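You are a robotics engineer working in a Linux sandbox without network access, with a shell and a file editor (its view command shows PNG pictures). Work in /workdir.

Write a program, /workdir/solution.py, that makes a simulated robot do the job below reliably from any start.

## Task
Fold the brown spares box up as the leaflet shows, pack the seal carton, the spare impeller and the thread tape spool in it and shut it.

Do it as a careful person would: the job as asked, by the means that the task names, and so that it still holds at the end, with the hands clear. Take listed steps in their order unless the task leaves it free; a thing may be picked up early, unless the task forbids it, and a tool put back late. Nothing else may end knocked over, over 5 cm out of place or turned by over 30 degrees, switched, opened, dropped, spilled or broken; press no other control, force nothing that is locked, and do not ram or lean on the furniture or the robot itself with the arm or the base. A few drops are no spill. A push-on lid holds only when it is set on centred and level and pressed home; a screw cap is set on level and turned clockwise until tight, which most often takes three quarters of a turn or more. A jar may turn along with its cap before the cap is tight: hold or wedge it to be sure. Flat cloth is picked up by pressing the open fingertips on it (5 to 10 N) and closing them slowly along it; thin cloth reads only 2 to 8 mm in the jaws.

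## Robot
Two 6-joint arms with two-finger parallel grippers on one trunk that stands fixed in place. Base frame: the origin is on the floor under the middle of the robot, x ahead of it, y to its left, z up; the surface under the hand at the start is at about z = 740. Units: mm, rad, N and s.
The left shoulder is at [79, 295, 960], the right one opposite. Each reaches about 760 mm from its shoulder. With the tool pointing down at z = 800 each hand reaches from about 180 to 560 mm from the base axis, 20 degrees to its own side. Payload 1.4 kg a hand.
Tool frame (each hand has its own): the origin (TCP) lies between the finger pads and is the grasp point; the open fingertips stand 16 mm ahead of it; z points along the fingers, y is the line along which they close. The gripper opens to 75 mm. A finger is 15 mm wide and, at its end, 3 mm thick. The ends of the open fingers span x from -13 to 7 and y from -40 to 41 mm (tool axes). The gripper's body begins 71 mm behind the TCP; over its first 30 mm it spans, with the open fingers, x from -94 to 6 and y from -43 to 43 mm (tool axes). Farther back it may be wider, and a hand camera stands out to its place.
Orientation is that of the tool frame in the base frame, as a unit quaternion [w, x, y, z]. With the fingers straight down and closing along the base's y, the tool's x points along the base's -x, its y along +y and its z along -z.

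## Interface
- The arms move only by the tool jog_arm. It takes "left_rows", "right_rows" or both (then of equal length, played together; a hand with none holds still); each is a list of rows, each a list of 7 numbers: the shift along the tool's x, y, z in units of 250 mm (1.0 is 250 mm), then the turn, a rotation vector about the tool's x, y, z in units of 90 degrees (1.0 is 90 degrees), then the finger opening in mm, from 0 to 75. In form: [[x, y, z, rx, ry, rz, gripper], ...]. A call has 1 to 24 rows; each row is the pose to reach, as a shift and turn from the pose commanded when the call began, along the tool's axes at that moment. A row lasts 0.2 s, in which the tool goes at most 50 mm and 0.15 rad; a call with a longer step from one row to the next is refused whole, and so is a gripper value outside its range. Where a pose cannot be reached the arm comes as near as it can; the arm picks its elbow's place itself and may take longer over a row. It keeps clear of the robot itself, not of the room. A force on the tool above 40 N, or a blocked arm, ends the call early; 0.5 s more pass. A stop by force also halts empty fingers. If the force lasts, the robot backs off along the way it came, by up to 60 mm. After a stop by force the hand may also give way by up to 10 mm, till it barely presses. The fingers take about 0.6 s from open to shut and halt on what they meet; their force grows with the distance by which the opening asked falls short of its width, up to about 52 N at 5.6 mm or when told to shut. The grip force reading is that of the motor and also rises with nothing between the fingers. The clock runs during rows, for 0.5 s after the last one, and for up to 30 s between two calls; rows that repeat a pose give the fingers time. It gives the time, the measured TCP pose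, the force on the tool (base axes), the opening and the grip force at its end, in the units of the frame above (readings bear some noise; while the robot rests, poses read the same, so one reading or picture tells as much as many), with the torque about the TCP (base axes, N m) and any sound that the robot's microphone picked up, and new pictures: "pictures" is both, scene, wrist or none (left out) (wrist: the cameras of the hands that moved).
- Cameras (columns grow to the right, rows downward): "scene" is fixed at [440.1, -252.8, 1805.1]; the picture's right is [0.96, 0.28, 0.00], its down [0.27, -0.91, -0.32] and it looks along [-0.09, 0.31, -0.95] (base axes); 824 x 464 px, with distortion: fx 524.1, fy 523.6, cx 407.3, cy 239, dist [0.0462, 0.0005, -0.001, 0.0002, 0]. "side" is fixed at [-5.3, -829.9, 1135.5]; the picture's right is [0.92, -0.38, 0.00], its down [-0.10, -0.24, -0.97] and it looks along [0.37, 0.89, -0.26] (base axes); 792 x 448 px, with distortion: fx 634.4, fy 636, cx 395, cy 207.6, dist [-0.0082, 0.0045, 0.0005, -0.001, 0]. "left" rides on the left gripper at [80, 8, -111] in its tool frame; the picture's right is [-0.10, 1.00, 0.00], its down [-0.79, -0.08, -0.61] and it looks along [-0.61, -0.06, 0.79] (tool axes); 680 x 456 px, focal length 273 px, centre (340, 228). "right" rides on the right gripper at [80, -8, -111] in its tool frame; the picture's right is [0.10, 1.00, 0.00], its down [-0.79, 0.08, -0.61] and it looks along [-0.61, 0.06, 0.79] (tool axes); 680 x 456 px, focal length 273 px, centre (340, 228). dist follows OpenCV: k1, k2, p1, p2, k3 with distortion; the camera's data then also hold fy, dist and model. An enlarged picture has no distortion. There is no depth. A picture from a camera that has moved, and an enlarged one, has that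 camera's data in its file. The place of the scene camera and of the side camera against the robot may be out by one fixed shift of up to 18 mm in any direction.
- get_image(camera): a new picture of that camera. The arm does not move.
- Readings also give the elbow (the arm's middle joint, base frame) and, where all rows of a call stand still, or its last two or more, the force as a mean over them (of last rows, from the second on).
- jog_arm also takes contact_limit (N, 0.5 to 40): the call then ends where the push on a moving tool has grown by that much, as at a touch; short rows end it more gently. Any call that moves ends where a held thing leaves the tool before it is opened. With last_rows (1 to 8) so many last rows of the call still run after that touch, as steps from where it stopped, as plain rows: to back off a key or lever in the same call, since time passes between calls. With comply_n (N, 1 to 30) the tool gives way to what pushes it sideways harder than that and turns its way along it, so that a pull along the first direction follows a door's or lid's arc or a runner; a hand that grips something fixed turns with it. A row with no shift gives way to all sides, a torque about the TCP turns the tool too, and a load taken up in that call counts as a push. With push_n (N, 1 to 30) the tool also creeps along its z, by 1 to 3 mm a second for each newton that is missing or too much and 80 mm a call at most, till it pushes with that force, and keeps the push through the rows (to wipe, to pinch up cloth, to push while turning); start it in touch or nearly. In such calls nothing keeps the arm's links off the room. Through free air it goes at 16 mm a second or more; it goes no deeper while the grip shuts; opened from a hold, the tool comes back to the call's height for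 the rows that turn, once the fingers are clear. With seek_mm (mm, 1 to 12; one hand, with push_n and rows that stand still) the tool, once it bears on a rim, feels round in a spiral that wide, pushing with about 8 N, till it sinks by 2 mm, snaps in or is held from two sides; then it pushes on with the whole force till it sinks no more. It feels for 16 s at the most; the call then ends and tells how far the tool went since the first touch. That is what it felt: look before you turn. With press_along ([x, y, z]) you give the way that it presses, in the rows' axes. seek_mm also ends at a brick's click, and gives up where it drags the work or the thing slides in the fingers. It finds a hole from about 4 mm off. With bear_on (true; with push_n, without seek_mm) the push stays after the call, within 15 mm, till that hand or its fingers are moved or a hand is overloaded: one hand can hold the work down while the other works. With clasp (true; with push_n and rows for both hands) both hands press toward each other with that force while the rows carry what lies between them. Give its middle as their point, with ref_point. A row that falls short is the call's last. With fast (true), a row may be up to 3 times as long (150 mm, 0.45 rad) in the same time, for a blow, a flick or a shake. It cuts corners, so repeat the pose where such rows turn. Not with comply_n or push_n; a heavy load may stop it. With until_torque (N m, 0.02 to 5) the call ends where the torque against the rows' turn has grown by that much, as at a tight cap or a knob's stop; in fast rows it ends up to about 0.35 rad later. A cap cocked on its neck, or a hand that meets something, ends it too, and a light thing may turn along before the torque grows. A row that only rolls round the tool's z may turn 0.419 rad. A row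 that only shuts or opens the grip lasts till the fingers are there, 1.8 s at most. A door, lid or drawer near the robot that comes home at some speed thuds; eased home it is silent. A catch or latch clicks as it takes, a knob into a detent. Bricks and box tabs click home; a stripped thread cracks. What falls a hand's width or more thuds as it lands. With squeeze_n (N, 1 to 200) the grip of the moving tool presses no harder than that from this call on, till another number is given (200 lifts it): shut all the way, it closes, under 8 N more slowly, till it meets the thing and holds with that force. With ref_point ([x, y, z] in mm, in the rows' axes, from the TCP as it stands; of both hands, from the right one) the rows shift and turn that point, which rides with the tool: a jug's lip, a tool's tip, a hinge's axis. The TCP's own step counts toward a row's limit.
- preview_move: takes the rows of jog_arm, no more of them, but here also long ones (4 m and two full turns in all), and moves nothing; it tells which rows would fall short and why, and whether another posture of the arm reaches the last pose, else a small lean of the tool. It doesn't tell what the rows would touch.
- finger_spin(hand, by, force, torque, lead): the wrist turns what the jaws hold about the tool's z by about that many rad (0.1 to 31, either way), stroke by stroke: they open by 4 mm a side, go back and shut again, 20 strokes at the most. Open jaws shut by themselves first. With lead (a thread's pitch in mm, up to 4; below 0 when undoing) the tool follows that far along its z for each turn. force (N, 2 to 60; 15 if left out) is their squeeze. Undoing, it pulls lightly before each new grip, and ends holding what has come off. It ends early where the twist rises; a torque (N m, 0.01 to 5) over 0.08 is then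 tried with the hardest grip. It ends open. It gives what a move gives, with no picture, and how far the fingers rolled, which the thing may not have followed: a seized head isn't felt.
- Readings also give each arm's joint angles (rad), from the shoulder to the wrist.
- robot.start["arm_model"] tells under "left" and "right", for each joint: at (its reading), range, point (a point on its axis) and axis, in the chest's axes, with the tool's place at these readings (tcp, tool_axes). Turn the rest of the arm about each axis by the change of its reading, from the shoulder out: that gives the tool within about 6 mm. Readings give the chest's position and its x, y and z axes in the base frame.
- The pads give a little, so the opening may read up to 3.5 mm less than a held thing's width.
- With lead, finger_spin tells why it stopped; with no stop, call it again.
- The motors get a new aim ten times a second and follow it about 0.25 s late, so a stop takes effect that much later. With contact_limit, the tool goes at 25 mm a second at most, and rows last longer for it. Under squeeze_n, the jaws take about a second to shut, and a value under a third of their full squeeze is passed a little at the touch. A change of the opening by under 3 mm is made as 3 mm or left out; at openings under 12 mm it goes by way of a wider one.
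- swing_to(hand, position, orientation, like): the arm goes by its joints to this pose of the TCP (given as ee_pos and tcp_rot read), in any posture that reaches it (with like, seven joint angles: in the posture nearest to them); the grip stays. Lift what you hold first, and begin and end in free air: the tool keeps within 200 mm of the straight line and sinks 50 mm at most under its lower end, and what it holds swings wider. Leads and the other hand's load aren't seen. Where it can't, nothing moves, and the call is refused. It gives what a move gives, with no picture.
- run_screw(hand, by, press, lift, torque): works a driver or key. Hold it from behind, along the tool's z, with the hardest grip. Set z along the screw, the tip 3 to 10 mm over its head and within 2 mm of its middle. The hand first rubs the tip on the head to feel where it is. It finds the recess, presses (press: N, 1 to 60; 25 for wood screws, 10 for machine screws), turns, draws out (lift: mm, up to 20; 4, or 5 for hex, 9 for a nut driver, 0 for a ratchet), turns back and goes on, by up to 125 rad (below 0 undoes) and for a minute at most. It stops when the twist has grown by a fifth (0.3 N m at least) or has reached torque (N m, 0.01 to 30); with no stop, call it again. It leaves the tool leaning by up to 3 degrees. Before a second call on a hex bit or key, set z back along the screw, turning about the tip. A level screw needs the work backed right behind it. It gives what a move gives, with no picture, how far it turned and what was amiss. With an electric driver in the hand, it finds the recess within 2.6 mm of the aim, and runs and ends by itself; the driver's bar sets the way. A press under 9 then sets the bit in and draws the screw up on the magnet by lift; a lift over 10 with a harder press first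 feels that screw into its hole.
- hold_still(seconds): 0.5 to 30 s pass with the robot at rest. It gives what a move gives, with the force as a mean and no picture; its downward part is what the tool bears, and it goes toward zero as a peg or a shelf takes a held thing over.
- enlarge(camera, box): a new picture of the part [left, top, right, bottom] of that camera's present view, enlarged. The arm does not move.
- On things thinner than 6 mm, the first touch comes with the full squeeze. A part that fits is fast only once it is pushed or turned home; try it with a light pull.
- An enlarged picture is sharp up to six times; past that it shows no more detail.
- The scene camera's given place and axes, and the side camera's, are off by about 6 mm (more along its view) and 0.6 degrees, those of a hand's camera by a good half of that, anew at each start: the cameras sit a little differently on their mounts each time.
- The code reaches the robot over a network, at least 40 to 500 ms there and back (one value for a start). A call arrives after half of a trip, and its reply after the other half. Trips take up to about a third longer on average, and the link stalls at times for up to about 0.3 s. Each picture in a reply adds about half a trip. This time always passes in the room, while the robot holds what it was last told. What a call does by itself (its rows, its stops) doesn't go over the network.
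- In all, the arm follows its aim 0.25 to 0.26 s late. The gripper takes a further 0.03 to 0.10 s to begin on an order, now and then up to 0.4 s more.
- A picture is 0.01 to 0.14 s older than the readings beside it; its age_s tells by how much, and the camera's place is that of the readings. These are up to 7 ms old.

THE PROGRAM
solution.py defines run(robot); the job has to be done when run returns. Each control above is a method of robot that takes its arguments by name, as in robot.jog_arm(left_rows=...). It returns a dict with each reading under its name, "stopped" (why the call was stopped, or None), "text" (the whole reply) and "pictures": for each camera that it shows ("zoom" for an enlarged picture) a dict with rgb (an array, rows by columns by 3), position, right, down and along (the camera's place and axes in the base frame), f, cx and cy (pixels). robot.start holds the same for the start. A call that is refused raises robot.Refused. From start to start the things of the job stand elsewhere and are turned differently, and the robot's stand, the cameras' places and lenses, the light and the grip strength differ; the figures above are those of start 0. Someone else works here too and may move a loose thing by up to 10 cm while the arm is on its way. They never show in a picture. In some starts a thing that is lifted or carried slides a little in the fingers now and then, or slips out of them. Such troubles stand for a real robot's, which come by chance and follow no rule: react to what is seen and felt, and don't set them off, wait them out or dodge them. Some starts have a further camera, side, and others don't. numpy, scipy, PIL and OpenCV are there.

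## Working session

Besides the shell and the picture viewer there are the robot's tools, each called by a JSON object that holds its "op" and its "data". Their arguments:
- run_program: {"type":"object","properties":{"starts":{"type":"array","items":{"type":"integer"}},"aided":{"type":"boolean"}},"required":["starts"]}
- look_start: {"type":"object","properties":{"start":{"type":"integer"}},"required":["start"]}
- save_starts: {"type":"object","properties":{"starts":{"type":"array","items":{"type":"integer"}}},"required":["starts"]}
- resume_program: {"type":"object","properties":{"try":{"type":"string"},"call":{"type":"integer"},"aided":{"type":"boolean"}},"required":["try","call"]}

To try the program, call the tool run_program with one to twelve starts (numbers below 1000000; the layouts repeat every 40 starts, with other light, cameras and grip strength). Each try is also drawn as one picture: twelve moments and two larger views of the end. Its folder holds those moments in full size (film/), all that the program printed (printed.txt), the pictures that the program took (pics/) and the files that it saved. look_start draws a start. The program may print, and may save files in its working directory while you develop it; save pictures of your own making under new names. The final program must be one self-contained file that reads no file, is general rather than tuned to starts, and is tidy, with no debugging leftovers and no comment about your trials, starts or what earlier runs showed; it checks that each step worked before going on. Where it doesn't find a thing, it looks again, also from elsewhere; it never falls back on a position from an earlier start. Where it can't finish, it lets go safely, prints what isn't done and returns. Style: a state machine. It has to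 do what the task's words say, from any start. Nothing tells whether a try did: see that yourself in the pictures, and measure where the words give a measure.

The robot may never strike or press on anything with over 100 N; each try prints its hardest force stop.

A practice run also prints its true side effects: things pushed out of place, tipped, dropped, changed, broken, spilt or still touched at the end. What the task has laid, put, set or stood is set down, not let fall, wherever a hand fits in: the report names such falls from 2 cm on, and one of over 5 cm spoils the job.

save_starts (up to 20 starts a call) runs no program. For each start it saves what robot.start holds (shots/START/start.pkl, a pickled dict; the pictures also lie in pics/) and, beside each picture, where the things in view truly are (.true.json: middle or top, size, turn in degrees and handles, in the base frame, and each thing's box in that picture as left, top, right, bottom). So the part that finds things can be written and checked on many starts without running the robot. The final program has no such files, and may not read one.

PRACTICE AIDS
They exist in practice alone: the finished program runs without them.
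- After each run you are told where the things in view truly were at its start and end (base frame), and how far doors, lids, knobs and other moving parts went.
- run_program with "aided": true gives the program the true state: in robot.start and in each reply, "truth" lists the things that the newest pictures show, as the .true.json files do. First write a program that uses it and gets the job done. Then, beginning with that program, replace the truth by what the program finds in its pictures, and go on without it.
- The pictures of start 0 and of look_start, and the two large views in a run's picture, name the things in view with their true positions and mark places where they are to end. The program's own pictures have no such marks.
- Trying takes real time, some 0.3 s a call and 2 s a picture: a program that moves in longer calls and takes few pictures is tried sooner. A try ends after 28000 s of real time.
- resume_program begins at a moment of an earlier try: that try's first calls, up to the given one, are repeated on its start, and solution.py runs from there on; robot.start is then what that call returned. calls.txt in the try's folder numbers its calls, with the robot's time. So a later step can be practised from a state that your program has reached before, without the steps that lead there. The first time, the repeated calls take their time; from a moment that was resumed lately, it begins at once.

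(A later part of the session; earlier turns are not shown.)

```bash
cd /workdir && sed -n 320,620p job.py; cat jd.py dev.py sv.py
```

```text
        room, shape = self.free(self.grid), [len(axis) for axis in self.AXES]
        reached = np.min([np.linalg.norm(self.grid[:, :2] - arm.chain.foot[:2], axis=1) for arm in self.rig.arms.values()], 0) < 640
        distance = np.linalg.norm(self.change(here, self.grid) * self.LEVER, axis=1)
        usable = reached & (room >= np.minimum(max(self.free(here[None])[0], 0) + distance / 8 - 4, 14))
        cells, index = np.indices(shape).reshape(3, -1).T, np.arange(len(room))
        near = np.flatnonzero(usable & (distance < 45) & np.isin((cells[:, 2] + 1) % shape[2] - 1, turns))
        links = [(np.full(len(near), len(room)), near, distance[near] + 1)]
        for step in product((-1, 0, 1), (-1, 0, 1), turns):
            to = np.ravel_multi_index((cells + step).T, shape, mode=('clip', 'clip', 'wrap'))
            keep = usable & usable[to] & (to != index)
            length = np.linalg.norm(self.change(self.grid[keep], self.grid[to[keep]]) * self.LEVER, axis=1)
            links.append((index[keep], to[keep], length * np.interp(room[to[keep]], [10, 35], [3, 1])))
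        source, target, cost = map(np.concatenate, zip(*links))
        cost, before = dijkstra(csr_matrix((cost, (source, target)), (len(room) + 1,) * 2), indices=len(room), return_predecessors=True)
        return np.where(room > 16, cost[:-1], np.inf), before

    def station(self, ways, holding, wanted):
        """A route to the nearest place at which one of the ways can be taken, or None."""
        cost, before = self.routes()
        order = np.argsort(cost)[:np.isfinite(cost).sum()]
        failed = np.full((1, 3), 1e4)
        for cells in np.array_split(order, len(order) // 1000 + 1):
            good = np.zeros(len(cells), bool)
            for hand in HANDS:
                works = self.reaches(hand, ways, self.grid[cells], wanted)
                left = np.flatnonzero(works.any(0))
                held = not holding or np.array([way.holds for way in ways]) @ self.reaches(other(hand), holding, self.grid[cells[left]], wanted)
                good[left] |= (works[:, left] & held).any(0)
            for cell in cells[good]:
                if len(failed) > 60 or np.linalg.norm(self.change(self.grid[cell], failed) * self.LEVER, axis=1).min() < 38:
                    continue
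                if self.at(self.grid[cell], ways, holding, wanted):
                    route = [cell]
                    while before[route[0]] < len(self.grid):
                        route.insert(0, before[route[0]])
                    return self.grid[route]
                failed = np.vstack([failed, self.grid[cell]])
        return None

    def path(self, goal):
        """Places on the straight way from where the box is to the goal."""
        start = self.belief.x[Belief.BOX]
        change = self.change(start, goal)
        return start + np.linspace(0, 1, int(np.linalg.norm(change * self.LEVER) / 14) + 2)[:, None] * change

    def carrier(self, route):
        """The farthest place of a route to which one hand can slide the box, with that hand and its hold."""
        angles = self.belief.angles()
        holding = self.clear_of_box([Grasp(name, angles, flip, lean) for name in self.standing_sides() for flip in (1, -1)
                                     for lean in (-30, -15, 0, 15, 30)] or holds(('base', 25)))
        for goal in route[::-1]:
            path = self.path(goal)
            room = self.free(path)
            if len(route) > 1 and room.min() < min(room[0] - 5, 12):
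                continue
            tried = [(way.penalty - min(100 * self.joints(hand, way, path)[1].min(), 30), hand, way) for hand in HANDS
                     for way, good in zip(holding, self.reaches(hand, holding, path[::-1][::2], .08)) if good.all()]
            for _, hand, way in sorted(tried, key=lambda entry: entry[0])[:12]:
                trees = self.things, cKDTree(self.resting[other(hand)])
                q, slack = self.joints(hand, way, path)
                if slack.min() > .08 and min(self.rig.clearance(hand, k, way.GAP, trees, False) for k in q[::3, 1]) > 12:
                    return goal, hand, way
        raise Trouble('neither hand can slide the box')


# ---------------------------------------------------------------- the steps

class Folder:
    """Folds the box."""

    def __init__(self, rig):
        self.rig, self.belief, self.planner = rig, rig.belief, Planner(rig)

    def note(self, *args, **options):
        pass

    def leg(self, pose, **options):
        R, t = self.belief.box()
        return dict(tip=R @ pose[0] + t, R=R @ pose[1], **options)

    def approach(self, hand, pose, grip):
        """Goes to a pose by the box and looks at it from there."""
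        self.rig.travel(hand, **self.leg(pose), grip=grip)
        before = self.belief.x[Belief.BOX].copy()
        self.check(hand)
        if np.linalg.norm(self.planner.change(before, self.belief.x[Belief.BOX]) * Planner.LEVER) > 22:
            raise Trouble('the box has been moved')

    def check(self, hand):
        found = self.rig.look(hand)
        if not found:
            raise Trouble('the box does not look as expected')
        return found

    def park(self, hand):
        tip, R = self.planner.rest[hand]
        if np.linalg.norm(self.rig.tip(hand)[0] - tip) > 40:
            self.rig.travel(hand, tip, R, 75)

    def dwell(self, seconds):
        self.rig.take(self.rig.robot.hold_still(seconds=seconds))

    def has_card(self, hand):
        return 1 < self.rig.arms[hand].gap < 5

    def prepare(self, ways, holding=()):
        """Chooses how to do a step, having first slid the box to where it can be done."""
        planner = self.planner
        planner.map_room()
        ways, holding = planner.clear_of_box(ways), planner.clear_of_box(holding)
        planner.pair(ways, holding)
        for count in range(7):
            choice = planner.at(self.belief.x[Belief.BOX], ways, holding, .07 if count else .12)
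            if choice:
                self.note('plan', choice[0], choice[1].label, choice[2] and choice[2].label)
                self.park(other(choice[0]))
                return choice
            routes = (planner.station(ways, holding, wanted) for wanted in (.22, .14, .09))
            route = next((route for route in routes if route is not None), None)
            if route is None:
                break
            self.slide(*planner.carrier(route))
        raise Trouble('there is no place at which the hands reach the box')

    def slide(self, goal, hand, way):
        """Slides the box over the bench: by a standing side, or under two fingertips while it is flat."""
        rig, by_side = self.rig, isinstance(way, Grasp)
        self.note('slide', hand, way.label, goal[:2], deg(goal[2]))
        self.park(other(hand))
        if by_side:
            self.approach(hand, way.pose(40), way.GAP)
            way.angles = self.belief.angles()
            rig.move(hand, self.leg(way.pose(), step=10), dict(grip=0, rows=5))
            if not self.has_card(hand):
                raise Trouble('the side is not between the fingers')
        else:
            self.hold(hand, way, 5)
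        rows, path = [], self.planner.path(goal)
        force = 0 * Z if by_side else 2 * unit([*(path[-1] - path[0])[:2], 0]) - 5 * Z
        for place in path[1:]:
            self.belief.x[Belief.BOX] = place
            rows += rig.line(hand, **self.leg(way.pose()), force=force)
        rig.play(hand, rows)
        if by_side:
            rig.move(hand, dict(rows=2), dict(grip=30, rows=4), self.leg(way.pose(45)), dict(grip=75, rows=2))
        else:
            rig.move(hand, dict(rows=2), dict(force=-2 * Z, rows=4))
            self.let_go(hand, way)
        self.measure(hand)

    def hold(self, hand, way, press=12):
        self.approach(hand, way.pose(30), way.GAP)
        self.rig.move(hand, self.leg(way.pose(6)), self.leg(way.pose(-2), step=3))
        self.rig.move(hand, self.leg(way.pose(), force=-press * Z))

    def let_go(self, hand, way):
        self.rig.move(hand, dict(force=0 * Z), self.leg(way.pose(30)))

    def measure(self, hand, spread=8, **expected):
        """Looks how far the creases stand after a step that may also have nudged the box."""
        self.belief.expect(spread, **expected)
        self.belief.box_nudged()
        found = self.check(hand)
        self.note(' seen', {n: f'{self.belief.angles()[n]:.0f}+-{self.belief.spread(n):.1f}' for n in expected}, f'fit {found:.2f}', truth=True)

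    def pinch(self, hand, way):
        """Lifts the edge of a flat panel so that it stays off the bench."""
        rig, arm, width, tilt = self.rig, self.rig.arms[hand], way.width, -4
        middle = width + 5 - 37.5

        def tilting_moment():
            moment = arm.moment - np.cross(TIP * arm.pose[1][:, 2] / 1000, arm.felt)
            return -moment @ self.belief.box()[0] @ way.axis

        def rolled(tilt, gap):
            pose = way.pose(middle - gap / 2, 3, tilt, -gap / 2)
            return self.leg(pose, force=-7 / max(np.hypot(*pose[1][:2, 2]), .44) * Z, point=-way.outer * gap / 2 * Y)

        self.approach(hand, way.pose(middle, 30, tilt), 75)
        rig.move(hand, self.leg(way.pose(middle, 8, tilt)), self.leg(way.pose(middle, -1.5, tilt), step=3))
        rig.move(hand, self.leg(way.pose(middle, 1, tilt), force=-16 * Z))
        for count in range(16):     # until both fingertips bear
            outer_bears = tilting_moment() <= -.3
            if count and not outer_bears:
                break
            tilt += .5 if outer_bears else -2
            rig.move(hand, self.leg(way.pose(middle, 1, tilt), rows=2))
        if tilting_moment() > .1:
            tilt -= .5
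            rig.move(hand, self.leg(way.pose(middle, 1, tilt), rows=2))
        rig.move(hand, dict(grip=width + 14, rows=2))
        rig.move(hand, dict(grip=width + 9, rows=2))
        rig.move(hand, dict(grip=width - 8, rows=8), squeeze_n=14)
        gap, gaps, level = arm.gap, [arm.gap], tilt
        for goal in (20, 32, Pinch.TILT):
            rig.move(hand, *[rolled(t, gap) for t in between(tilt, goal, 4)])
            tilt = goal
            gaps.append(arm.gap)
            if arm.gap < width - 6:
                break
        else:
            self.dwell(4)
        self.note('pinched', level, count, gaps, truth=True)
        rig.move(hand, *[rolled(t, gap) for t in between(tilt, 20, 5)])
        arm.grip = arm.gap
        rig.move(hand, dict(grip=75, force=0 * Z, rows=3), self.leg(way.pose(middle - gap / 2, 25, 15, -37)),
                 self.leg(way.pose(5, 45, 5, -37)), squeeze_n=200)
        self.measure(hand, **{way.name: 18})

    def swing(self, hand, way):
        """Takes a lifted panel by its faces and bends it so far that it stays nearly upright."""
        rig, tilt = self.rig, way.TILT
        angle = self.belief.angles()[way.name]
        edge_x, edge_w = way.width * cos(angle), way.width * sin(angle)
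        depth = min((edge_w - 6) / cos(tilt), 18)
        x, w, radius = edge_x + depth * sin(tilt), edge_w - depth * cos(tilt), way.width - depth

        def outer_tip(x, w, **options):
            return self.leg(way.pose(x, w, tilt, 16), **options)

        self.approach(hand, way.pose(x + 22, edge_w + 20, tilt, 16), 32)
        rig.move(hand, outer_tip(x + 10, w + 3, step=8), outer_tip(x + 6, w, step=4), outer_tip(x - 1, w, step=3))
        rig.move(hand, dict(grip=0, rows=5), squeeze_n=10)
        rig.move(hand, self.leg(way.polar(radius - 1, 90 + tilt), step=4), dict(rows=2), squeeze_n=200)
        angle, held = 90 + tilt, self.has_card(hand)
        if held:
            rig.move(hand, *[self.leg(way.polar(radius, a), force=-np.interp(a, [100, 130], [3, 6]) * Z)
                             for a in between(angle, way.top, 4)])
            self.dwell(12)
            self.note(' held', hand=hand, truth=True)
            angle = springs_back_to(way.top)
            rig.move(hand, *[self.leg(way.polar(radius, a), force=0 * Z) for a in between(way.top, angle, 4)])
        rig.move(hand, dict(grip=24, rows=4), self.leg(way.polar(way.width + 15, angle)), self.leg(way.viewing(), grip=75))
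        if held and way.name in 'LR' and way.top == way.FULL:      # the ears have rubbed on the walls beside them
            self.belief.expect(4, **{way.name + ear: -11 for ear in 'FB'})
        self.measure(hand, 5 if held else 15, **{way.name: angle if held else 20})

    def lift_edge(self, hand, way):
        for _ in range(5):
            if self.belief.angles()[way.name] > 14:
                return
            self.pinch(hand, way)
        raise Trouble(f'the edge of panel {way.name} does not come up')

    def stand(self, names):
        """Stands up whichever of these panels is handiest; the first side may only be raised enough to turn the box by."""
        angles, tops = self.belief.angles(), [Swing.FULL] + [Swing.PART] * (not self.planner.standing_sides())
        hand, way, _ = self.prepare([(Swing if angles[name] > 20 else Stand)(name, side, lean, top) for name in names
                                     for side in (1, -1) for lean in (-12, 0, 12, 25, 35) for top in tops])
        self.lift_edge(hand, way)
        self.swing(hand, way)

    def turn_an_ear(self, names):
        angles = self.belief.angles()
        spots = [('lid', 150), ('lid', 205)] + ([('F', -85), ('I', -150)] if angles['I'] < 5 else [('B', 100)])
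        hand, way, hold = self.prepare([EarTurn(name, angles, flip, lean) for name in names for flip in (1, -1)
                                        for lean in (-12, 0, 12)], holds(*spots))
        self.park(hand)
        self.hold(other(hand), hold)
        self.turn_ear(hand, way)
        self.let_go(other(hand), hold)
        return way.name

    def turn_ear(self, hand, way):
        rig, side = self.rig, way.name[0]
        self.approach(hand, way.first(40), 62)
        way.angles = self.belief.angles()
        start, rest = way.start(), springs_back_to(way.TOP)
        rig.move(hand, self.leg(way.first(), step=10), dict(grip=0, rows=7))
        rig.move(hand, self.leg(way.at(start), rows=2), *[self.leg(way.at(a)) for a in between(start, way.TOP, 5)])
        self.dwell(12)
        self.note(' turned', hand=hand, truth=True)
        rig.move(hand, *[self.leg(way.at(a)) for a in between(way.TOP, rest, 5)])
        rig.move(hand, dict(grip=24, rows=4), self.leg(way.at(rest, 40)), dict(grip=75, rows=2))
        self.measure(hand, 3, **{way.name: rest, side: way.SIDE})

    def roll(self):
        rig = self.rig
        hand, way, hold = self.prepare([Roll(side) for side in (1, -1)],
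                                          holds(('B', 100), ('lid', 150)))
        self.park(hand)
        self.hold(other(hand), hold)
        path = np.vstack([way.RISE, way.TUCK[1:]])
        self.approach(hand, way.at(0, 45, *path[0, 2:4], 25)[0], 0)
        path[0, 1] = self.belief.angles()['T'] + self.belief.angles()['I']
        rig.move(hand, self.leg(way.at(*path[0, :4], 12)[0], step=8), self.leg(way.at(*path[0, :4])[0], step=4))
        inward = self.belief.box()[0] @ Y
        for a, b in zip(path, path[1:]):
            rig.move(hand, *[self.leg(way.at(*k[:4])[0], grip=k[3], force=k[4] * inward - k[5] * Z, point=-way.outer * k[3] / 2 * Y)
                             for k in np.linspace(a, b, 6)[1:]])
            self.note(' roll', b, self.belief.box()[0].T @ (rig.tip(hand)[0] - self.leg(way.at(*b[:4])[0])['tip']), hand=hand, truth=True)
        return hand, way, hold
import sys; sys.path.insert(0,'/workdir')
from dev import *
import job,time
from job import *
def start(robot,name=None,layout=10):
    r,d=begin(robot,name); f=Folder(r)
    def note(*a,hand=None,truth=False):
        t=' '.join(str(round(x,2) if isinstance(x,float) else x) for x in a)
        d.say(t,hand) if truth else print(t)
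    f.note=note
    if name is None:
        for h in HANDS: r.look(h)
        import json; n=layout; e,L=pickle.load(open('/workdir/state/env.pkl','rb'))[n]; r.obstacles['leaflet']=L; r.edge=e
    f.planner.edge=r.edge
    return r,d,f
from core import *
import pickle
np.set_printoptions(precision=1,suppress=True,linewidth=200)
SH={'left side':'L','right side':'R','front wall':'F','wall top':'T','inner wall':'I','back wall':'B','lid':'lid','lid flap':'flap','left front ear':'LF','right front ear':'RF','left back ear':'LB','right back ear':'RB','left lid wing':'LW','right lid wing':'RW'}
def things(r):
    t=r['truth']; t=t['things'] if isinstance(t,dict) else t
    return {x['name']:x for x in t}
class Dev:
    """truth helpers"""
    def __init__(s,rig): s.rig=rig; s.ang={}; s.said={}; s.n=0; s.th={}; s.cams={}; s.upd()
    def upd(s):
        for cam in('scene','side'):
            try: r=s.rig.robot.get_image(camera=cam)
            except Exception: continue
            s.cams[cam]=r['pictures'][cam]; d=things(r); s.th.update(d)
            for n,x in d.items():
                if 'now' in x and n[17:] in SH: s.ang[SH[n[17:]]]=round(x['now'],1)
    def loc(s,p): Rb,tb=s.rig.belief.box(); return Rb.T@(p-tb)
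    def say(s,t,h=None,pic=None):
        s.upd(); ch={k:v for k,v in s.ang.items() if abs(v-s.said.get(k,0))>.9}; s.said.update(ch); b=s.th['brown spares box']; Rb=s.rig.belief.box()[0]
        a=s.rig.arms.get(h); snd=[l for l in s.rig.reply['text'].split('\n') if 'sound' in l or 'heard' in l]
        print(t,ch,[int(x) for x in b['centre'][:2]],b['yaw'],*(['tilt',b['tilt'],b['centre'][2]] if b['tilt'] else []),*([f"{s.loc(s.rig.tip(h)[0])} F{Rb.T@a.felt} g{a.gap}/{a.squeeze}"] if h else []),*snd)
        if pic: s.pic(*pic)
    def pic(s,at=(0,0,30),half=130,cam='side'):
        Rb,tb=s.rig.belief.box(); P=s.cams[cam]; d=Rb@np.array(at,float)+tb-P['position']; z=d@P['along']; u=P['cx']+P['f']*(d@P['right'])/z; v=P['cy']+P['f']*(d@P['down'])/z
        w=half*P['f']/z; H,W=P['rgb'].shape[:2]; hh=w*H/W; u=np.clip(u,w,W-w); v=np.clip(v,hh,H-hh)
        r=s.rig.robot.enlarge(camera=cam,box=[int(u-w),int(v-hh),int(u+w),int(v+hh)]); cv2.imwrite(f'e{s.n:02d}_{cam}.png',r['pictures']['zoom']['rgb'][...,::-1]); s.n+=1
    def fit(s,v=None):
        v=v or s.rig.last_view; im=np.clip(v.rgb[...,::-1]*(110/v.rgb.mean())**.7,0,255).astype('u1'); im[v.hidden>0]//=2
        if hasattr(v,'fit'):
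            for u,g in zip(*v.fit[1:]): cv2.circle(im,tuple(u.round().astype(int).tolist()),1,(0,255,255) if g else (0,0,255),-1)
        cv2.imwrite(f'e{s.n:02d}_fit.png',im); s.n+=1
    def seed(s):
        b=s.th['brown spares box']; B=s.rig.belief; B.renew(B.BOX,[*b['centre'][:2],rad(b['yaw'])],[2,2,.01]); B.expect(.5,**s.ang)
        for n in('seal carton','spare impeller','thread tape spool'):
            if n in s.th: s.rig.obstacles[n]=shell([-28,-28,-12],[28,28,12])+s.th[n]['centre']
    def leaflet(s,c,yaw): P=shell([-210,-96,-133],[210,96,133],8); P=np.array([(x,-96+192*t,-133+266*t) for x in range(-210,211,14) for t in np.linspace(0,1,24)]); s.rig.obstacles['leaflet']=P@turn(Z,rad(yaw)).T+c
    def save(s,name):
        r=s.rig; print('SAVE',name,'call',r.robot.n); rob=r.robot; r.robot=None; lv=r.__dict__.pop('last_view',None); rp=r.reply; r.reply={k:v for k,v in rp.items() if k!='pictures'}
        pickle.dump((r,rob.n,s.ang,s.th,s.said),open(f'/workdir/state/{name}.pkl','wb')); r.robot=rob; r.last_view=lv
class Count:
    def __init__(s,robot,n=0): s.robot=robot; s.n=n; s.start=robot.start; s.Refused=robot.Refused
    def __getattr__(s,k):
        f=getattr(s.robot,k)
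        def g(**kw): s.n+=1; return f(**kw)
        return g
def begin(robot,name=None):
    DUMP[0]=type(robot).__name__!='Fake'
    if name is None:
        r=Rig(Count(robot)); d=Dev(r); d.seed(); return r,d
    r,n,ang,th,said=pickle.load(open(f'/workdir/state/{name}.pkl','rb')); r.robot=Count(robot,n)
    if type(robot).__name__=='Fake':
        for h,a in r.arms.items(): robot.cmd[h]=a.command; robot.q[h]=a.q; robot.g[h]=a.gap
    d=Dev(r); d.ang={**ang,**d.ang}; d.th={**th,**d.th}; d.said=said; return r,d

_see=Belief.see_box; _n=[0]
def see_box(self,view,*a,**k):
    before=pickle.dumps(self); f=_see(self,view,*a,**k)
    if DUMP[0] and getattr(view,'dumped',0)==0:
        view.dumped=1; v=object.__new__(View); v.__dict__={k:x for k,x in view.__dict__.items() if k not in('brown','red','light','blue','card','fit')}
        pickle.dump((before,v,f),open(f'look{_n[0]:03d}{"" if f else "X"}.pkl','wb')); _n[0]+=1
    return f
DUMP=[False]; Belief.see_box=see_box
def load_look(fn):
    b,v,f=pickle.load(open(fn,'rb')); w=View(dict(rgb=v.rgb,right=v.axes[0],down=v.axes[1],along=v.axes[2],position=v.place,f=1,cx=0,cy=0),v.camera); w.__dict__.update(v.__dict__); remask(w); return pickle.loads(b),w,f
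def draw(v):
    im=np.clip(v.rgb[...,::-1]*(110/v.rgb.mean())**.7,0,255).astype('u1'); im[v.hidden>0]//=2
    if hasattr(v,'fit'):
        for u,g in zip(*v.fit[1:]): cv2.circle(im,tuple(u.round().astype(int).tolist()),1,(0,255,255) if g else (0,0,255),-1)
    return im

def remask(v,gap=None):
    pass
from core import *

LEAFLET = np.array([(x, 192 * t, 265 * t) for x in range(-210, 211, 14) for t in np.linspace(0, 1, 24)])


def bench_colour(view, belief):
    """Redness, blueness and brightness of the bench round the box."""
    ring = np.array([(r * np.cos(a), r * np.sin(a), 0) for r in (190, 240, 290) for a in np.arange(0, 6.28, .05)]) + belief.box()[1]
    u, v = np.clip(view.pixels(ring, *belief.camera(view)), 0, np.array(view.red.shape[::-1]) - 1).astype(int).T
    colours = np.c_[view.red[v, u], view.blue[v, u], view.light[v, u]][(view.hidden[v, u] == 0) & (view.card[v, u] < 0)]
    greenest = np.argsort(colours[:, 0] + colours[:, 1])
    return np.median(colours[greenest[:len(greenest) // 2]], 0)


def find_edge(view, belief, colour):
    """The x of the bench's front edge."""
    xs = np.arange(40, 500, 3.)
    ground = np.stack(np.meshgrid(xs, np.arange(-300, 400, 8.), BENCH), -1)[:, :, 0]
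    where = view.pixels(ground, *belief.camera(view)).transpose(2, 0, 1)[::-1]
    alike = (np.hypot(view.red - colour[0], view.blue - colour[1]) < .065) & (abs(view.light - colour[2]) < .6)
    evidence = np.where((view.card > 0) | (view.hidden > 0), 0, 2. * alike - 1)
    profile = map_coordinates(evidence, where, order=0).mean(0)
    return xs[np.argmax(np.cumsum(profile[::-1])[::-1])]


def find_leaflet(view, belief, colour):
    """Points on the leaflet, which leans back from its foot."""
    evidence = np.clip((view.light - colour[2] + 3 * (view.red - colour[0]) - .27) / .1, -1, 1) * (view.card < 0)
    rim = [(x, 192 * t, 265 * t) for x in (-232, 232) for t in np.linspace(0, 1, 12)] + [(x, -20, 0) for x in range(-210, 211, 14)]
    place, score = view.match(evidence, LEAFLET[::7], rim, np.array([640, 150, -np.pi / 2]), (200, 360, rad(48)), (20, 5), *belief.camera(view))
    return LEAFLET @ turn(Z, place[2]).T + [*place[:2], BENCH], place, score
```

```bash
cd /workdir && for n in 049 050 051 053; do echo == $n; grep -E "roll|^w |open|press|pinch" runs/${n}_start10/printed.txt | cut -c1-190 | tail -24; done
```

```text
== 049
 roll [ 15.   38.  -28.    0.    1.5  -1. ] [-1.1 -1.8 -0.4] {'B': 2.2, 'F': 6.7, 'T': 7.0, 'I': 37.2} [371, 56] 5.0 tilt 3 745.0 [  -1.1 -158.3   50.2] F[-0.3 -1.2 -0.9] g0.0/40.2
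 roll [ 35.   45.  -25.    0.    2.   -0.5] [-1.7 -4.5 -2.6] {'B': 4.8, 'F': 14.0, 'T': 12.9, 'I': 53.3} [371, 56] 5.0 tilt 5 748.0 [  -1.7 -129.8   77.6] F[-0.2 -3.4  0. ] g0.0/40.4
 roll [ 60.   45.  -20.   30.    2.    0.5] [-2.7 -2.7  0.8] {'B': 6.7, 'F': 37.3, 'I': 65.9} [371, 56] 5.0 tilt 7 750.0 [  -2.7 -103.8   92.9] F[-3.6 -3.4  0.1] g30.0/0.0
 roll [ 85.  48. -15.  60.   2.   2.] [-3.8 -0.7 -3.2] {'B': 1.2, 'lid': 0.0, 'F': 81.0, 'T': 8.2, 'I': 52.6} [371, 56] 5.0 tilt 1 743.0 [ -3.8 -72.9  84.2] F[-3.  -3.7  0.5] g60.2/0.2
 roll [ 90.  70. -10.  62.   1.   4.] [-4.  -1.3 -3.6] {'B': -0.0, 'LF': 90.2, 'F': 90.4, 'T': 11.0, 'RF': 90.0, 'I': 64.4} [371, 55] 5.0 [ -4.  -57.2  69.8] F[-2.1 -1.9  2.3] g60.2/0.0
 roll [90. 95. -4. 56.  0.  5.] [-4.  -6.8 -5.6] {'T': 12.3, 'I': 93.7} [371, 55] 5.0 [ -4.  -54.6  52.7] F[ 0.1 -2.   3.9] g57.2/0.2
 roll [ 90. 115.   0.  49.   0.   6.] [-4.8 -6.4 -9. ] {'T': 10.2, 'I': 119.8} [371, 55] 5.0 [ -4.8 -53.3  36.2] F[-0.6 -1.6  2. ] g48.8/0.6
 roll [ 90. 135.   0.  40.   0.   6.] [ -4.6   0.4 -10.5] {'I': 129.0} [371, 55] 5.0 [ -4.6 -49.2  21.6] F[-0.2  2.1  2.1] g39.2/0.9
 roll [ 90. 155.   0.  28.   0.   5.] [ -4.    1.1 -11.4] {'B': -1.2, 'L': 86.8, 'T': 26.7, 'I': 127.4} [371, 55] 5.0 [ -4.  -53.7  10.8] F[1.4 3.3 0.4] g28.4/9.9
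 roll [ 90. 172.   0.  16.   0.   4.] [ -3.7   0.1 -11.5] {'T': 50.5, 'I': 120.7} [371, 56] 5.0 [ -3.7 -60.3   5.7] F[1.  4.5 1.1] g16.4/0.9
SAVE roll1 call 305
SAVE roll2 call 314
== 050
pinched -3.5 2 [58.8, 54.8, 52.8] {'T': 12.1, 'I': 24.9} [389, 48] 6.0
pinched -2.5 4 [64.6, 54.4, 52.4] {'T': 11.2, 'I': 33.9} [389, 49] 6.0
pinched -3.0 3 [59.0, 53.4] {'T': 7.4, 'I': 30.2} [390, 47] 6.0
pinched -2.5 3 [66.4, 55.6, 51.2] {'T': 10.0, 'I': 37.8} [390, 52] 5.0
SAVE pinchI call 247
 roll [ 15.   38.  -28.    0.    1.5  -1. ] [-2.4 -5.2 -1.7] {'B': 1.9, 'lid': 0.0, 'F': 9.5, 'T': 9.8, 'I': 31.0} [387, 38] 6.0 tilt 2 744.0 [  -2.4 -160.1   51.9] F[-2.4 -3.   0.2] g0.0/30
 roll [ 35.   45.  -25.    0.    2.   -0.5] [-1.7 -4.4 -1. ] {'B': 3.7, 'F': 23.9, 'T': 14.3, 'I': 42.6} [387, 38] 6.0 tilt 4 746.0 [  -1.7 -127.2   81.4] F[-0.9 -2.9 -0.4] g0.0/29.9
 roll [ 60.   45.  -20.   30.    2.    0.5] [-1.5  2.7  0.5] {'B': 0.9, 'F': 65.6, 'T': 9.3, 'I': 33.6} [387, 38] 6.0 tilt 1 743.0 [ -1.5 -95.7  93.8] F[-1.1 -2.7  0.8] g30.4/0.2
 roll [ 85.  48. -15.  60.   2.   2.] [-2.4 -0.2 -1.7] {'LF': 90.1, 'F': 90.5, 'RF': 90.1} [387, 38] 6.0 [ -2.4 -69.9  85.5] F[-1.2 -3.   2.1] g60.0/0.0
 roll [ 90.  70. -10.  62.   1.   4.] [-2.3 -4.8 -4. ] {'T': 20.4, 'I': 60.4} [387, 38] 6.0 [ -2.3 -58.3  67.4] F[-0.3 -2.1  3.2] g62.8/0.0
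 roll [90. 95. -4. 56.  0.  5.] [ -3.5 -10.2  -6.3] {'L': 86.6, 'I': 94.8} [387, 38] 6.0 [ -3.5 -56.1  48.6] F[-0.3 -1.5  3.9] g56.8/0.1
 roll [ 90. 115.   0.  49.   0.   6.] [-7.1 -4.9 -9.3] {'F': 89.0, 'T': 17.0, 'I': 114.9} [387, 38] 6.0 [ -7.1 -50.6  33.5] F[-0.6  0.3  3.3] g49.6/0.0
 roll [ 90. 135.   0.  40.   0.   6.] [-8.5 -0.7 -9.5] {'T': 15.2, 'I': 123.9} [387, 38] 6.0 [ -8.5 -49.8  21.2] F[0.3 2.1 1.6] g40.0/0.7
 roll [ 90. 155.   0.  28.   0.   5.] [ -8.   -0.7 -10.4] {'B': -0.1, 'L': 88.1, 'F': 90.2, 'T': 26.2, 'I': 128.8} [387, 38] 6.0 [ -8.  -55.4  11.5] F[0.3 2.8 2. ] g28.8/4.1
 roll [ 90. 172.   0.  16.   0.   4.] [ -8.5  -2.8 -12.8] {'T': 50.0, 'I': 121.6} [387, 35] 6.0 [ -8.5 -63.1   5.2] F[0.9 0.6 1.1] g16.0/1.6
SAVE roll1 call 345
SAVE roll2 call 354
== 051
w 24 F 0 {} [364, 33] 1.0 tilt 8 756.0 [-43.3 -63.   27.9] F[-0.4 -1.   2.2] g12.4/3.2
w 20 F 0 {'B': 2.8, 'lid': -0.2, 'I': 120.6} [364, 33] 1.0 tilt 7 754.0 [-43.7 -63.5  25.1] F[-0.6 -1.3  2.3] g12.4/2.2
w 16 F 0 {'B': 0.6, 'T': 56.3} [364, 33] 2.0 tilt 6 751.0 [-44.7 -64.1  21. ] F[-1.1 -2.2  1.7] g12.0/1.0
w 12 F 3 {} [364, 33] 2.0 tilt 6 750.0 [-44.2 -63.7  20.2] F[ 1.2 -0.3  8.6] g12.0/1.5
w 11 F 8 {} [364, 33] 2.0 tilt 6 750.0 [-42.5 -62.9  19.5] F[-0.6 -1.7 14.9] g12.0/1.7
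w 11 F 14 {} [364, 33] 2.0 tilt 6 750.0 [-41.4 -63.1  19.9] F[-3.3 -3.5 20.1] g12.2/1.7
w 11 F 20 {'RW': 5.0} [364, 33] 2.0 tilt 6 750.0 [-39.9 -63.1  20. ] F[-5.9 -3.3 25.8] g12.0/1.9
w 11 F 26 {'RB': 87.0} [368, 33] 3.0 tilt 6 750.0 [-32.3 -63.5  17.3] F[-7.4 -2.8 30.8] g12.0/1.8
open {'LF': 88.2, 'RW': 1.3, 'F': 57.5, 'T': 31.4, 'RF': 87.9, 'I': 74.1} [348, 36] 4.0 [-58.  -65.7  31.6] F[ 0.9  0.6 -0.7] g60.2/0.1
== 053
 roll [ 15.   38.  -28.    0.    1.5  -1. ] [ 0.1 -7.4 -3. ] {'lid': 0.0, 'F': 8.9, 'T': 10.9, 'I': 33.3} [363, 195] -14.0 [  55.1 -164.5   47.5] F[-0.6 -3.8  0.1] g0.0/39.4
 roll [ 35.   45.  -25.    0.    2.   -0.5] [ 1.  -2.8  1.5] {'B': 5.4, 'F': 15.8, 'T': 14.4, 'I': 53.6} [363, 195] -14.0 tilt 5 748.0 [  56.  -129.4   81.7] F[-0.8 -5.5  1.8] g0.0/39.3
 roll [ 60.   45.  -20.   30.    2.    0.5] [0.4 0.3 1.8] {'F': 44.6, 'T': 12.1, 'I': 58.3} [363, 195] -14.0 tilt 5 747.0 [  55.4 -102.4   94.6] F[-0.7 -4.   0.9] g30.0/0.1
 roll [ 85.  48. -15.  60.   2.   2.] [-0.2 -1.6 -4.1] {'B': 0.4, 'F': 81.6, 'T': 8.7, 'I': 48.7} [363, 195] -14.0 [ 54.8 -75.5  84.6] F[ 0.4 -3.4  1.2] g59.6/0.1
 roll [ 90.  70. -10.  62.   1.   4.] [-1.6  0.2 -3.4] {'F': 90.4, 'T': 11.5, 'RF': 90.0, 'I': 59.5} [363, 195] -14.0 [ 53.4 -58.1  72.1] F[ 0.  -3.2  2.6] g62.8/0.3
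 roll [90. 95. -4. 56.  0.  5.] [ -2.9  -3.8 -10. ] {'T': 12.5, 'I': 93.1} [363, 195] -14.0 [ 52.1 -54.4  51.2] F[ 1.1 -2.6  2.9] g56.0/0.6
 roll [ 90. 115.   0.  49.   0.   4.] [-1.9 -4.7 -6.2] {'I': 105.1} [363, 195] -14.0 [ 53.1 -54.7  42.7] F[ 0.2 -2.4  3.4] g48.8/0.1
 roll [ 90. 135.   0.  40.   0.   3.] [-2.4  0.1 -7. ] {'F': 88.7, 'T': 10.2, 'I': 123.3} [363, 195] -14.0 [ 52.6 -52.7  29.5] F[0.5 0.8 0.4] g39.2/1.8
 roll [ 90. 155.   0.  28.   0.   1.] [-1.6 -0.4 -0.2] {'F': 90.4, 'T': 13.5, 'I': 130.8} [363, 195] -14.0 [ 53.4 -58.4  27.4] F[-0.3  1.2  1.3] g27.2/6.6
 roll [ 90. 175.   0.  14.   0.   0.] [0.2 1.4 4.1] {'T': 38.9, 'I': 125.3} [364, 196] -14.0 [ 55.2 -63.   27.2] F[-0.7  2.1  2.4] g15.2/12.7
SAVE roll1 call 354
w 14 F 0 {'T': 44.7, 'I': 124.1} [365, 196] -14.0 [ 55.4 -63.1  27. ] F[-1.  -4.   3.5] g13.0/12.2
w 11 F 3 {'LF': 89.9, 'T': 46.8, 'I': 122.8} [367, 197] -14.0 [ 58.  -60.3  28.4] F[-3.9 -6.4  7.2] g12.8/7.2
w 10 F 8 {'T': 49.4, 'R': 87.9} [368, 198] -14.0 [ 59.6 -59.5  27.6] F[-2.3 -1.   9.2] g12.6/5.8
w 10 F 14 {'T': 54.9, 'I': 120.5} [369, 199] -13.0 [ 60.1 -57.1  28.3] F[-3.  -5.  17.9] g11.0/4.9
w 10 F 20 {'T': 62.7, 'I': 114.5} [369, 199] -13.0 [ 60.3 -58.2  28. ] F[-0.9  0.1 23.7] g10.6/2.3
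w 10 F 26 {'T': 69.1, 'I': 109.2} [368, 199] -13.0 [ 59.9 -59.   23.5] F[-1.4 -0.3 30.8] g10.4/1.3
open {'RB': 87.0, 'F': 52.0, 'T': 34.4, 'RF': 88.0, 'I': 74.4} [375, 216] -11.0 [ 60.9 -16.5 119.1] F[0.  1.5 0.3] g60.4/0.0
```

```bash
cd /workdir && ls shots/10 shots/10/pics start0/pics; python3 -c "
import json
d=json.load(open('shots/10/pics/000_scene.true.json'))
t=d['things'] if isinstance(d,dict) else d
if isinstance(d,dict): print({k:v for k,v in d.items() if k!='things'})
for x in t: print(str(x)[:330])
"
```

```text
shots/10:
pics
start.pkl

shots/10/pics:
000_left.json
000_left.png
000_left.true.json
000_right.json
000_right.png
000_right.true.json
000_scene.json
000_scene.png
000_scene.true.json
000_side.json
000_side.png
000_side.true.json

start0/pics:
000_left.json
000_left.png
000_right.json
000_right.png
000_scene.json
000_scene.png
000_side.json
000_side.png
{'time_s': 0.0}
{'name': 'brown spares box', 'centre': [392.0, -16.0, 741.0], 'size': [173.0, 133.0, 3.0], 'yaw': 45.0, 'tilt': 0, 'foot_top_z': [740.0, 743.0], 'box': [387, 151, 444, 239]}
{'name': 'seal carton', 'centre': [253.0, -260.0, 752.0], 'size': [55.0, 40.0, 24.0], 'yaw': 23.0, 'tilt': 0, 'foot_top_z': [740.0, 764.0], 'box': [476, 264, 497, 289]}
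{'name': 'brown spares box inside', 'top': [391.0, -15.0, 743.0], 'size': [146.0, 96.0], 'yaw': 45.0}
{'name': 'spare impeller', 'centre': [469.0, -253.0, 751.0], 'size': [52.0, 52.0, 22.0], 'yaw': -74.0, 'tilt': 0, 'foot_top_z': [740.0, 762.0]}
{'name': 'thread tape spool', 'centre': [620.0, -203.0, 749.0], 'size': [54.0, 54.0, 18.0], 'yaw': -129.0, 'tilt': 0, 'foot_top_z': [740.0, 758.0], 'box': [489, 112, 514, 136]}
{'name': 'brown spares box left back ear', 'centre': [246.0, -31.0, 741.0], 'handles': [[238.0, -8.0, 741.0]], 'moves': 'turns', 'axis': [0.71, 0.71, 0.0], 'pivot': [266.0, -53.0, 741.0], 'now': 0.0, 'shut_open': [90.0, 0.0], 'box': [377, 240, 408, 266]}
{'name': 'brown spares box back wall', 'centre': [326.0, 50.0, 741.0], 'moves': 'turns', 'axis': [0.71, 0.71, 0.0], 'pivot': [345.0, 31.0, 741.0], 'now': -0.0, 'shut_open': [90.0, 0.0], 'box': [363, 223, 396, 251]}
{'name': 'brown spares box left front ear', 'centre': [377.0, -162.0, 741.0], 'handles': [[400.0, -171.0, 741.0]], 'moves': 'turns', 'axis': [-0.71, -0.71, 0.0], 'pivot': [356.0, -142.0, 741.0], 'now': -0.0, 'shut_open': [90.0, 0.0], 'box': [444, 202, 472, 231]}
{'name': 'brown spares box left lid wing', 'centre': [188.0, 43.0, 741.0], 'handles': [[165.0, 40.0, 741.0]], 'moves': 'turns', 'axis': [-0.71, 0.71, 0.0], 'pivot': [205.0, 56.0, 741.0], 'now': 0.0, 'shut_open': [90.0, 0.0], 'box': [343, 251, 374, 282]}
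{'name': 'brown spares box lid', 'centre': [263.0, 113.0, 741.0], 'moves': 'turns', 'axis': [0.71, 0.71, 0.0], 'pivot': [306.0, 70.0, 741.0], 'now': -0.0, 'shut_open': [90.0, 0.0], 'box': [304, 220, 375, 274]}
{'name': 'brown spares box left side', 'centre': [311.0, -97.0, 741.0], 'moves': 'turns', 'axis': [-0.71, 0.71, 0.0], 'pivot': [331.0, -77.0, 741.0], 'now': -0.0, 'shut_open': [90.0, 0.0], 'box': [397, 213, 455, 259]}
{'name': 'brown spares box lid flap', 'centre': [203.0, 173.0, 741.0], 'handles': [[192.0, 184.0, 741.0]], 'moves': 'turns', 'axis': [0.71, 0.71, 0.0], 'pivot': [219.0, 157.0, 741.0], 'now': 0.0, 'shut_open': [90.0, 0.0], 'box': [286, 227, 329, 274]}
{'name': 'brown spares box right back ear', 'centre': [407.0, 130.0, 741.0], 'handles': [[388.0, 143.0, 741.0]], 'moves': 'turns', 'axis': [0.71, 0.71, 0.0], 'pivot': [429.0, 110.0, 741.0], 'now': 0.0, 'shut_open': [90.0, 0.0]}
{'name': 'brown spares box right lid wing', 'centre': [333.0, 188.0, 741.0], 'handles': [[337.0, 211.0, 741.0]], 'moves': 'turns', 'axis': [0.71, -0.71, 0.0], 'pivot': [321.0, 171.0, 741.0], 'now': 0.0, 'shut_open': [90.0, 0.0]}
{'name': 'brown spares box front wall', 'centre': [459.0, -83.0, 741.0], 'moves': 'turns', 'axis': [-0.71, -0.71, 0.0], 'pivot': [439.0, -63.0, 741.0], 'now': -0.0, 'shut_open': [90.0, 0.0], 'box': [409, 139, 464, 212]}
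{'name': 'brown spares box wall top', 'centre': [481.0, -105.0, 741.0], 'moves': 'turns', 'axis': [-0.71, -0.71, 0.0], 'pivot': [478.0, -102.0, 741.0], 'now': -0.0, 'shut_open': [90.0, 0.0], 'box': [429, 140, 466, 199]}
```

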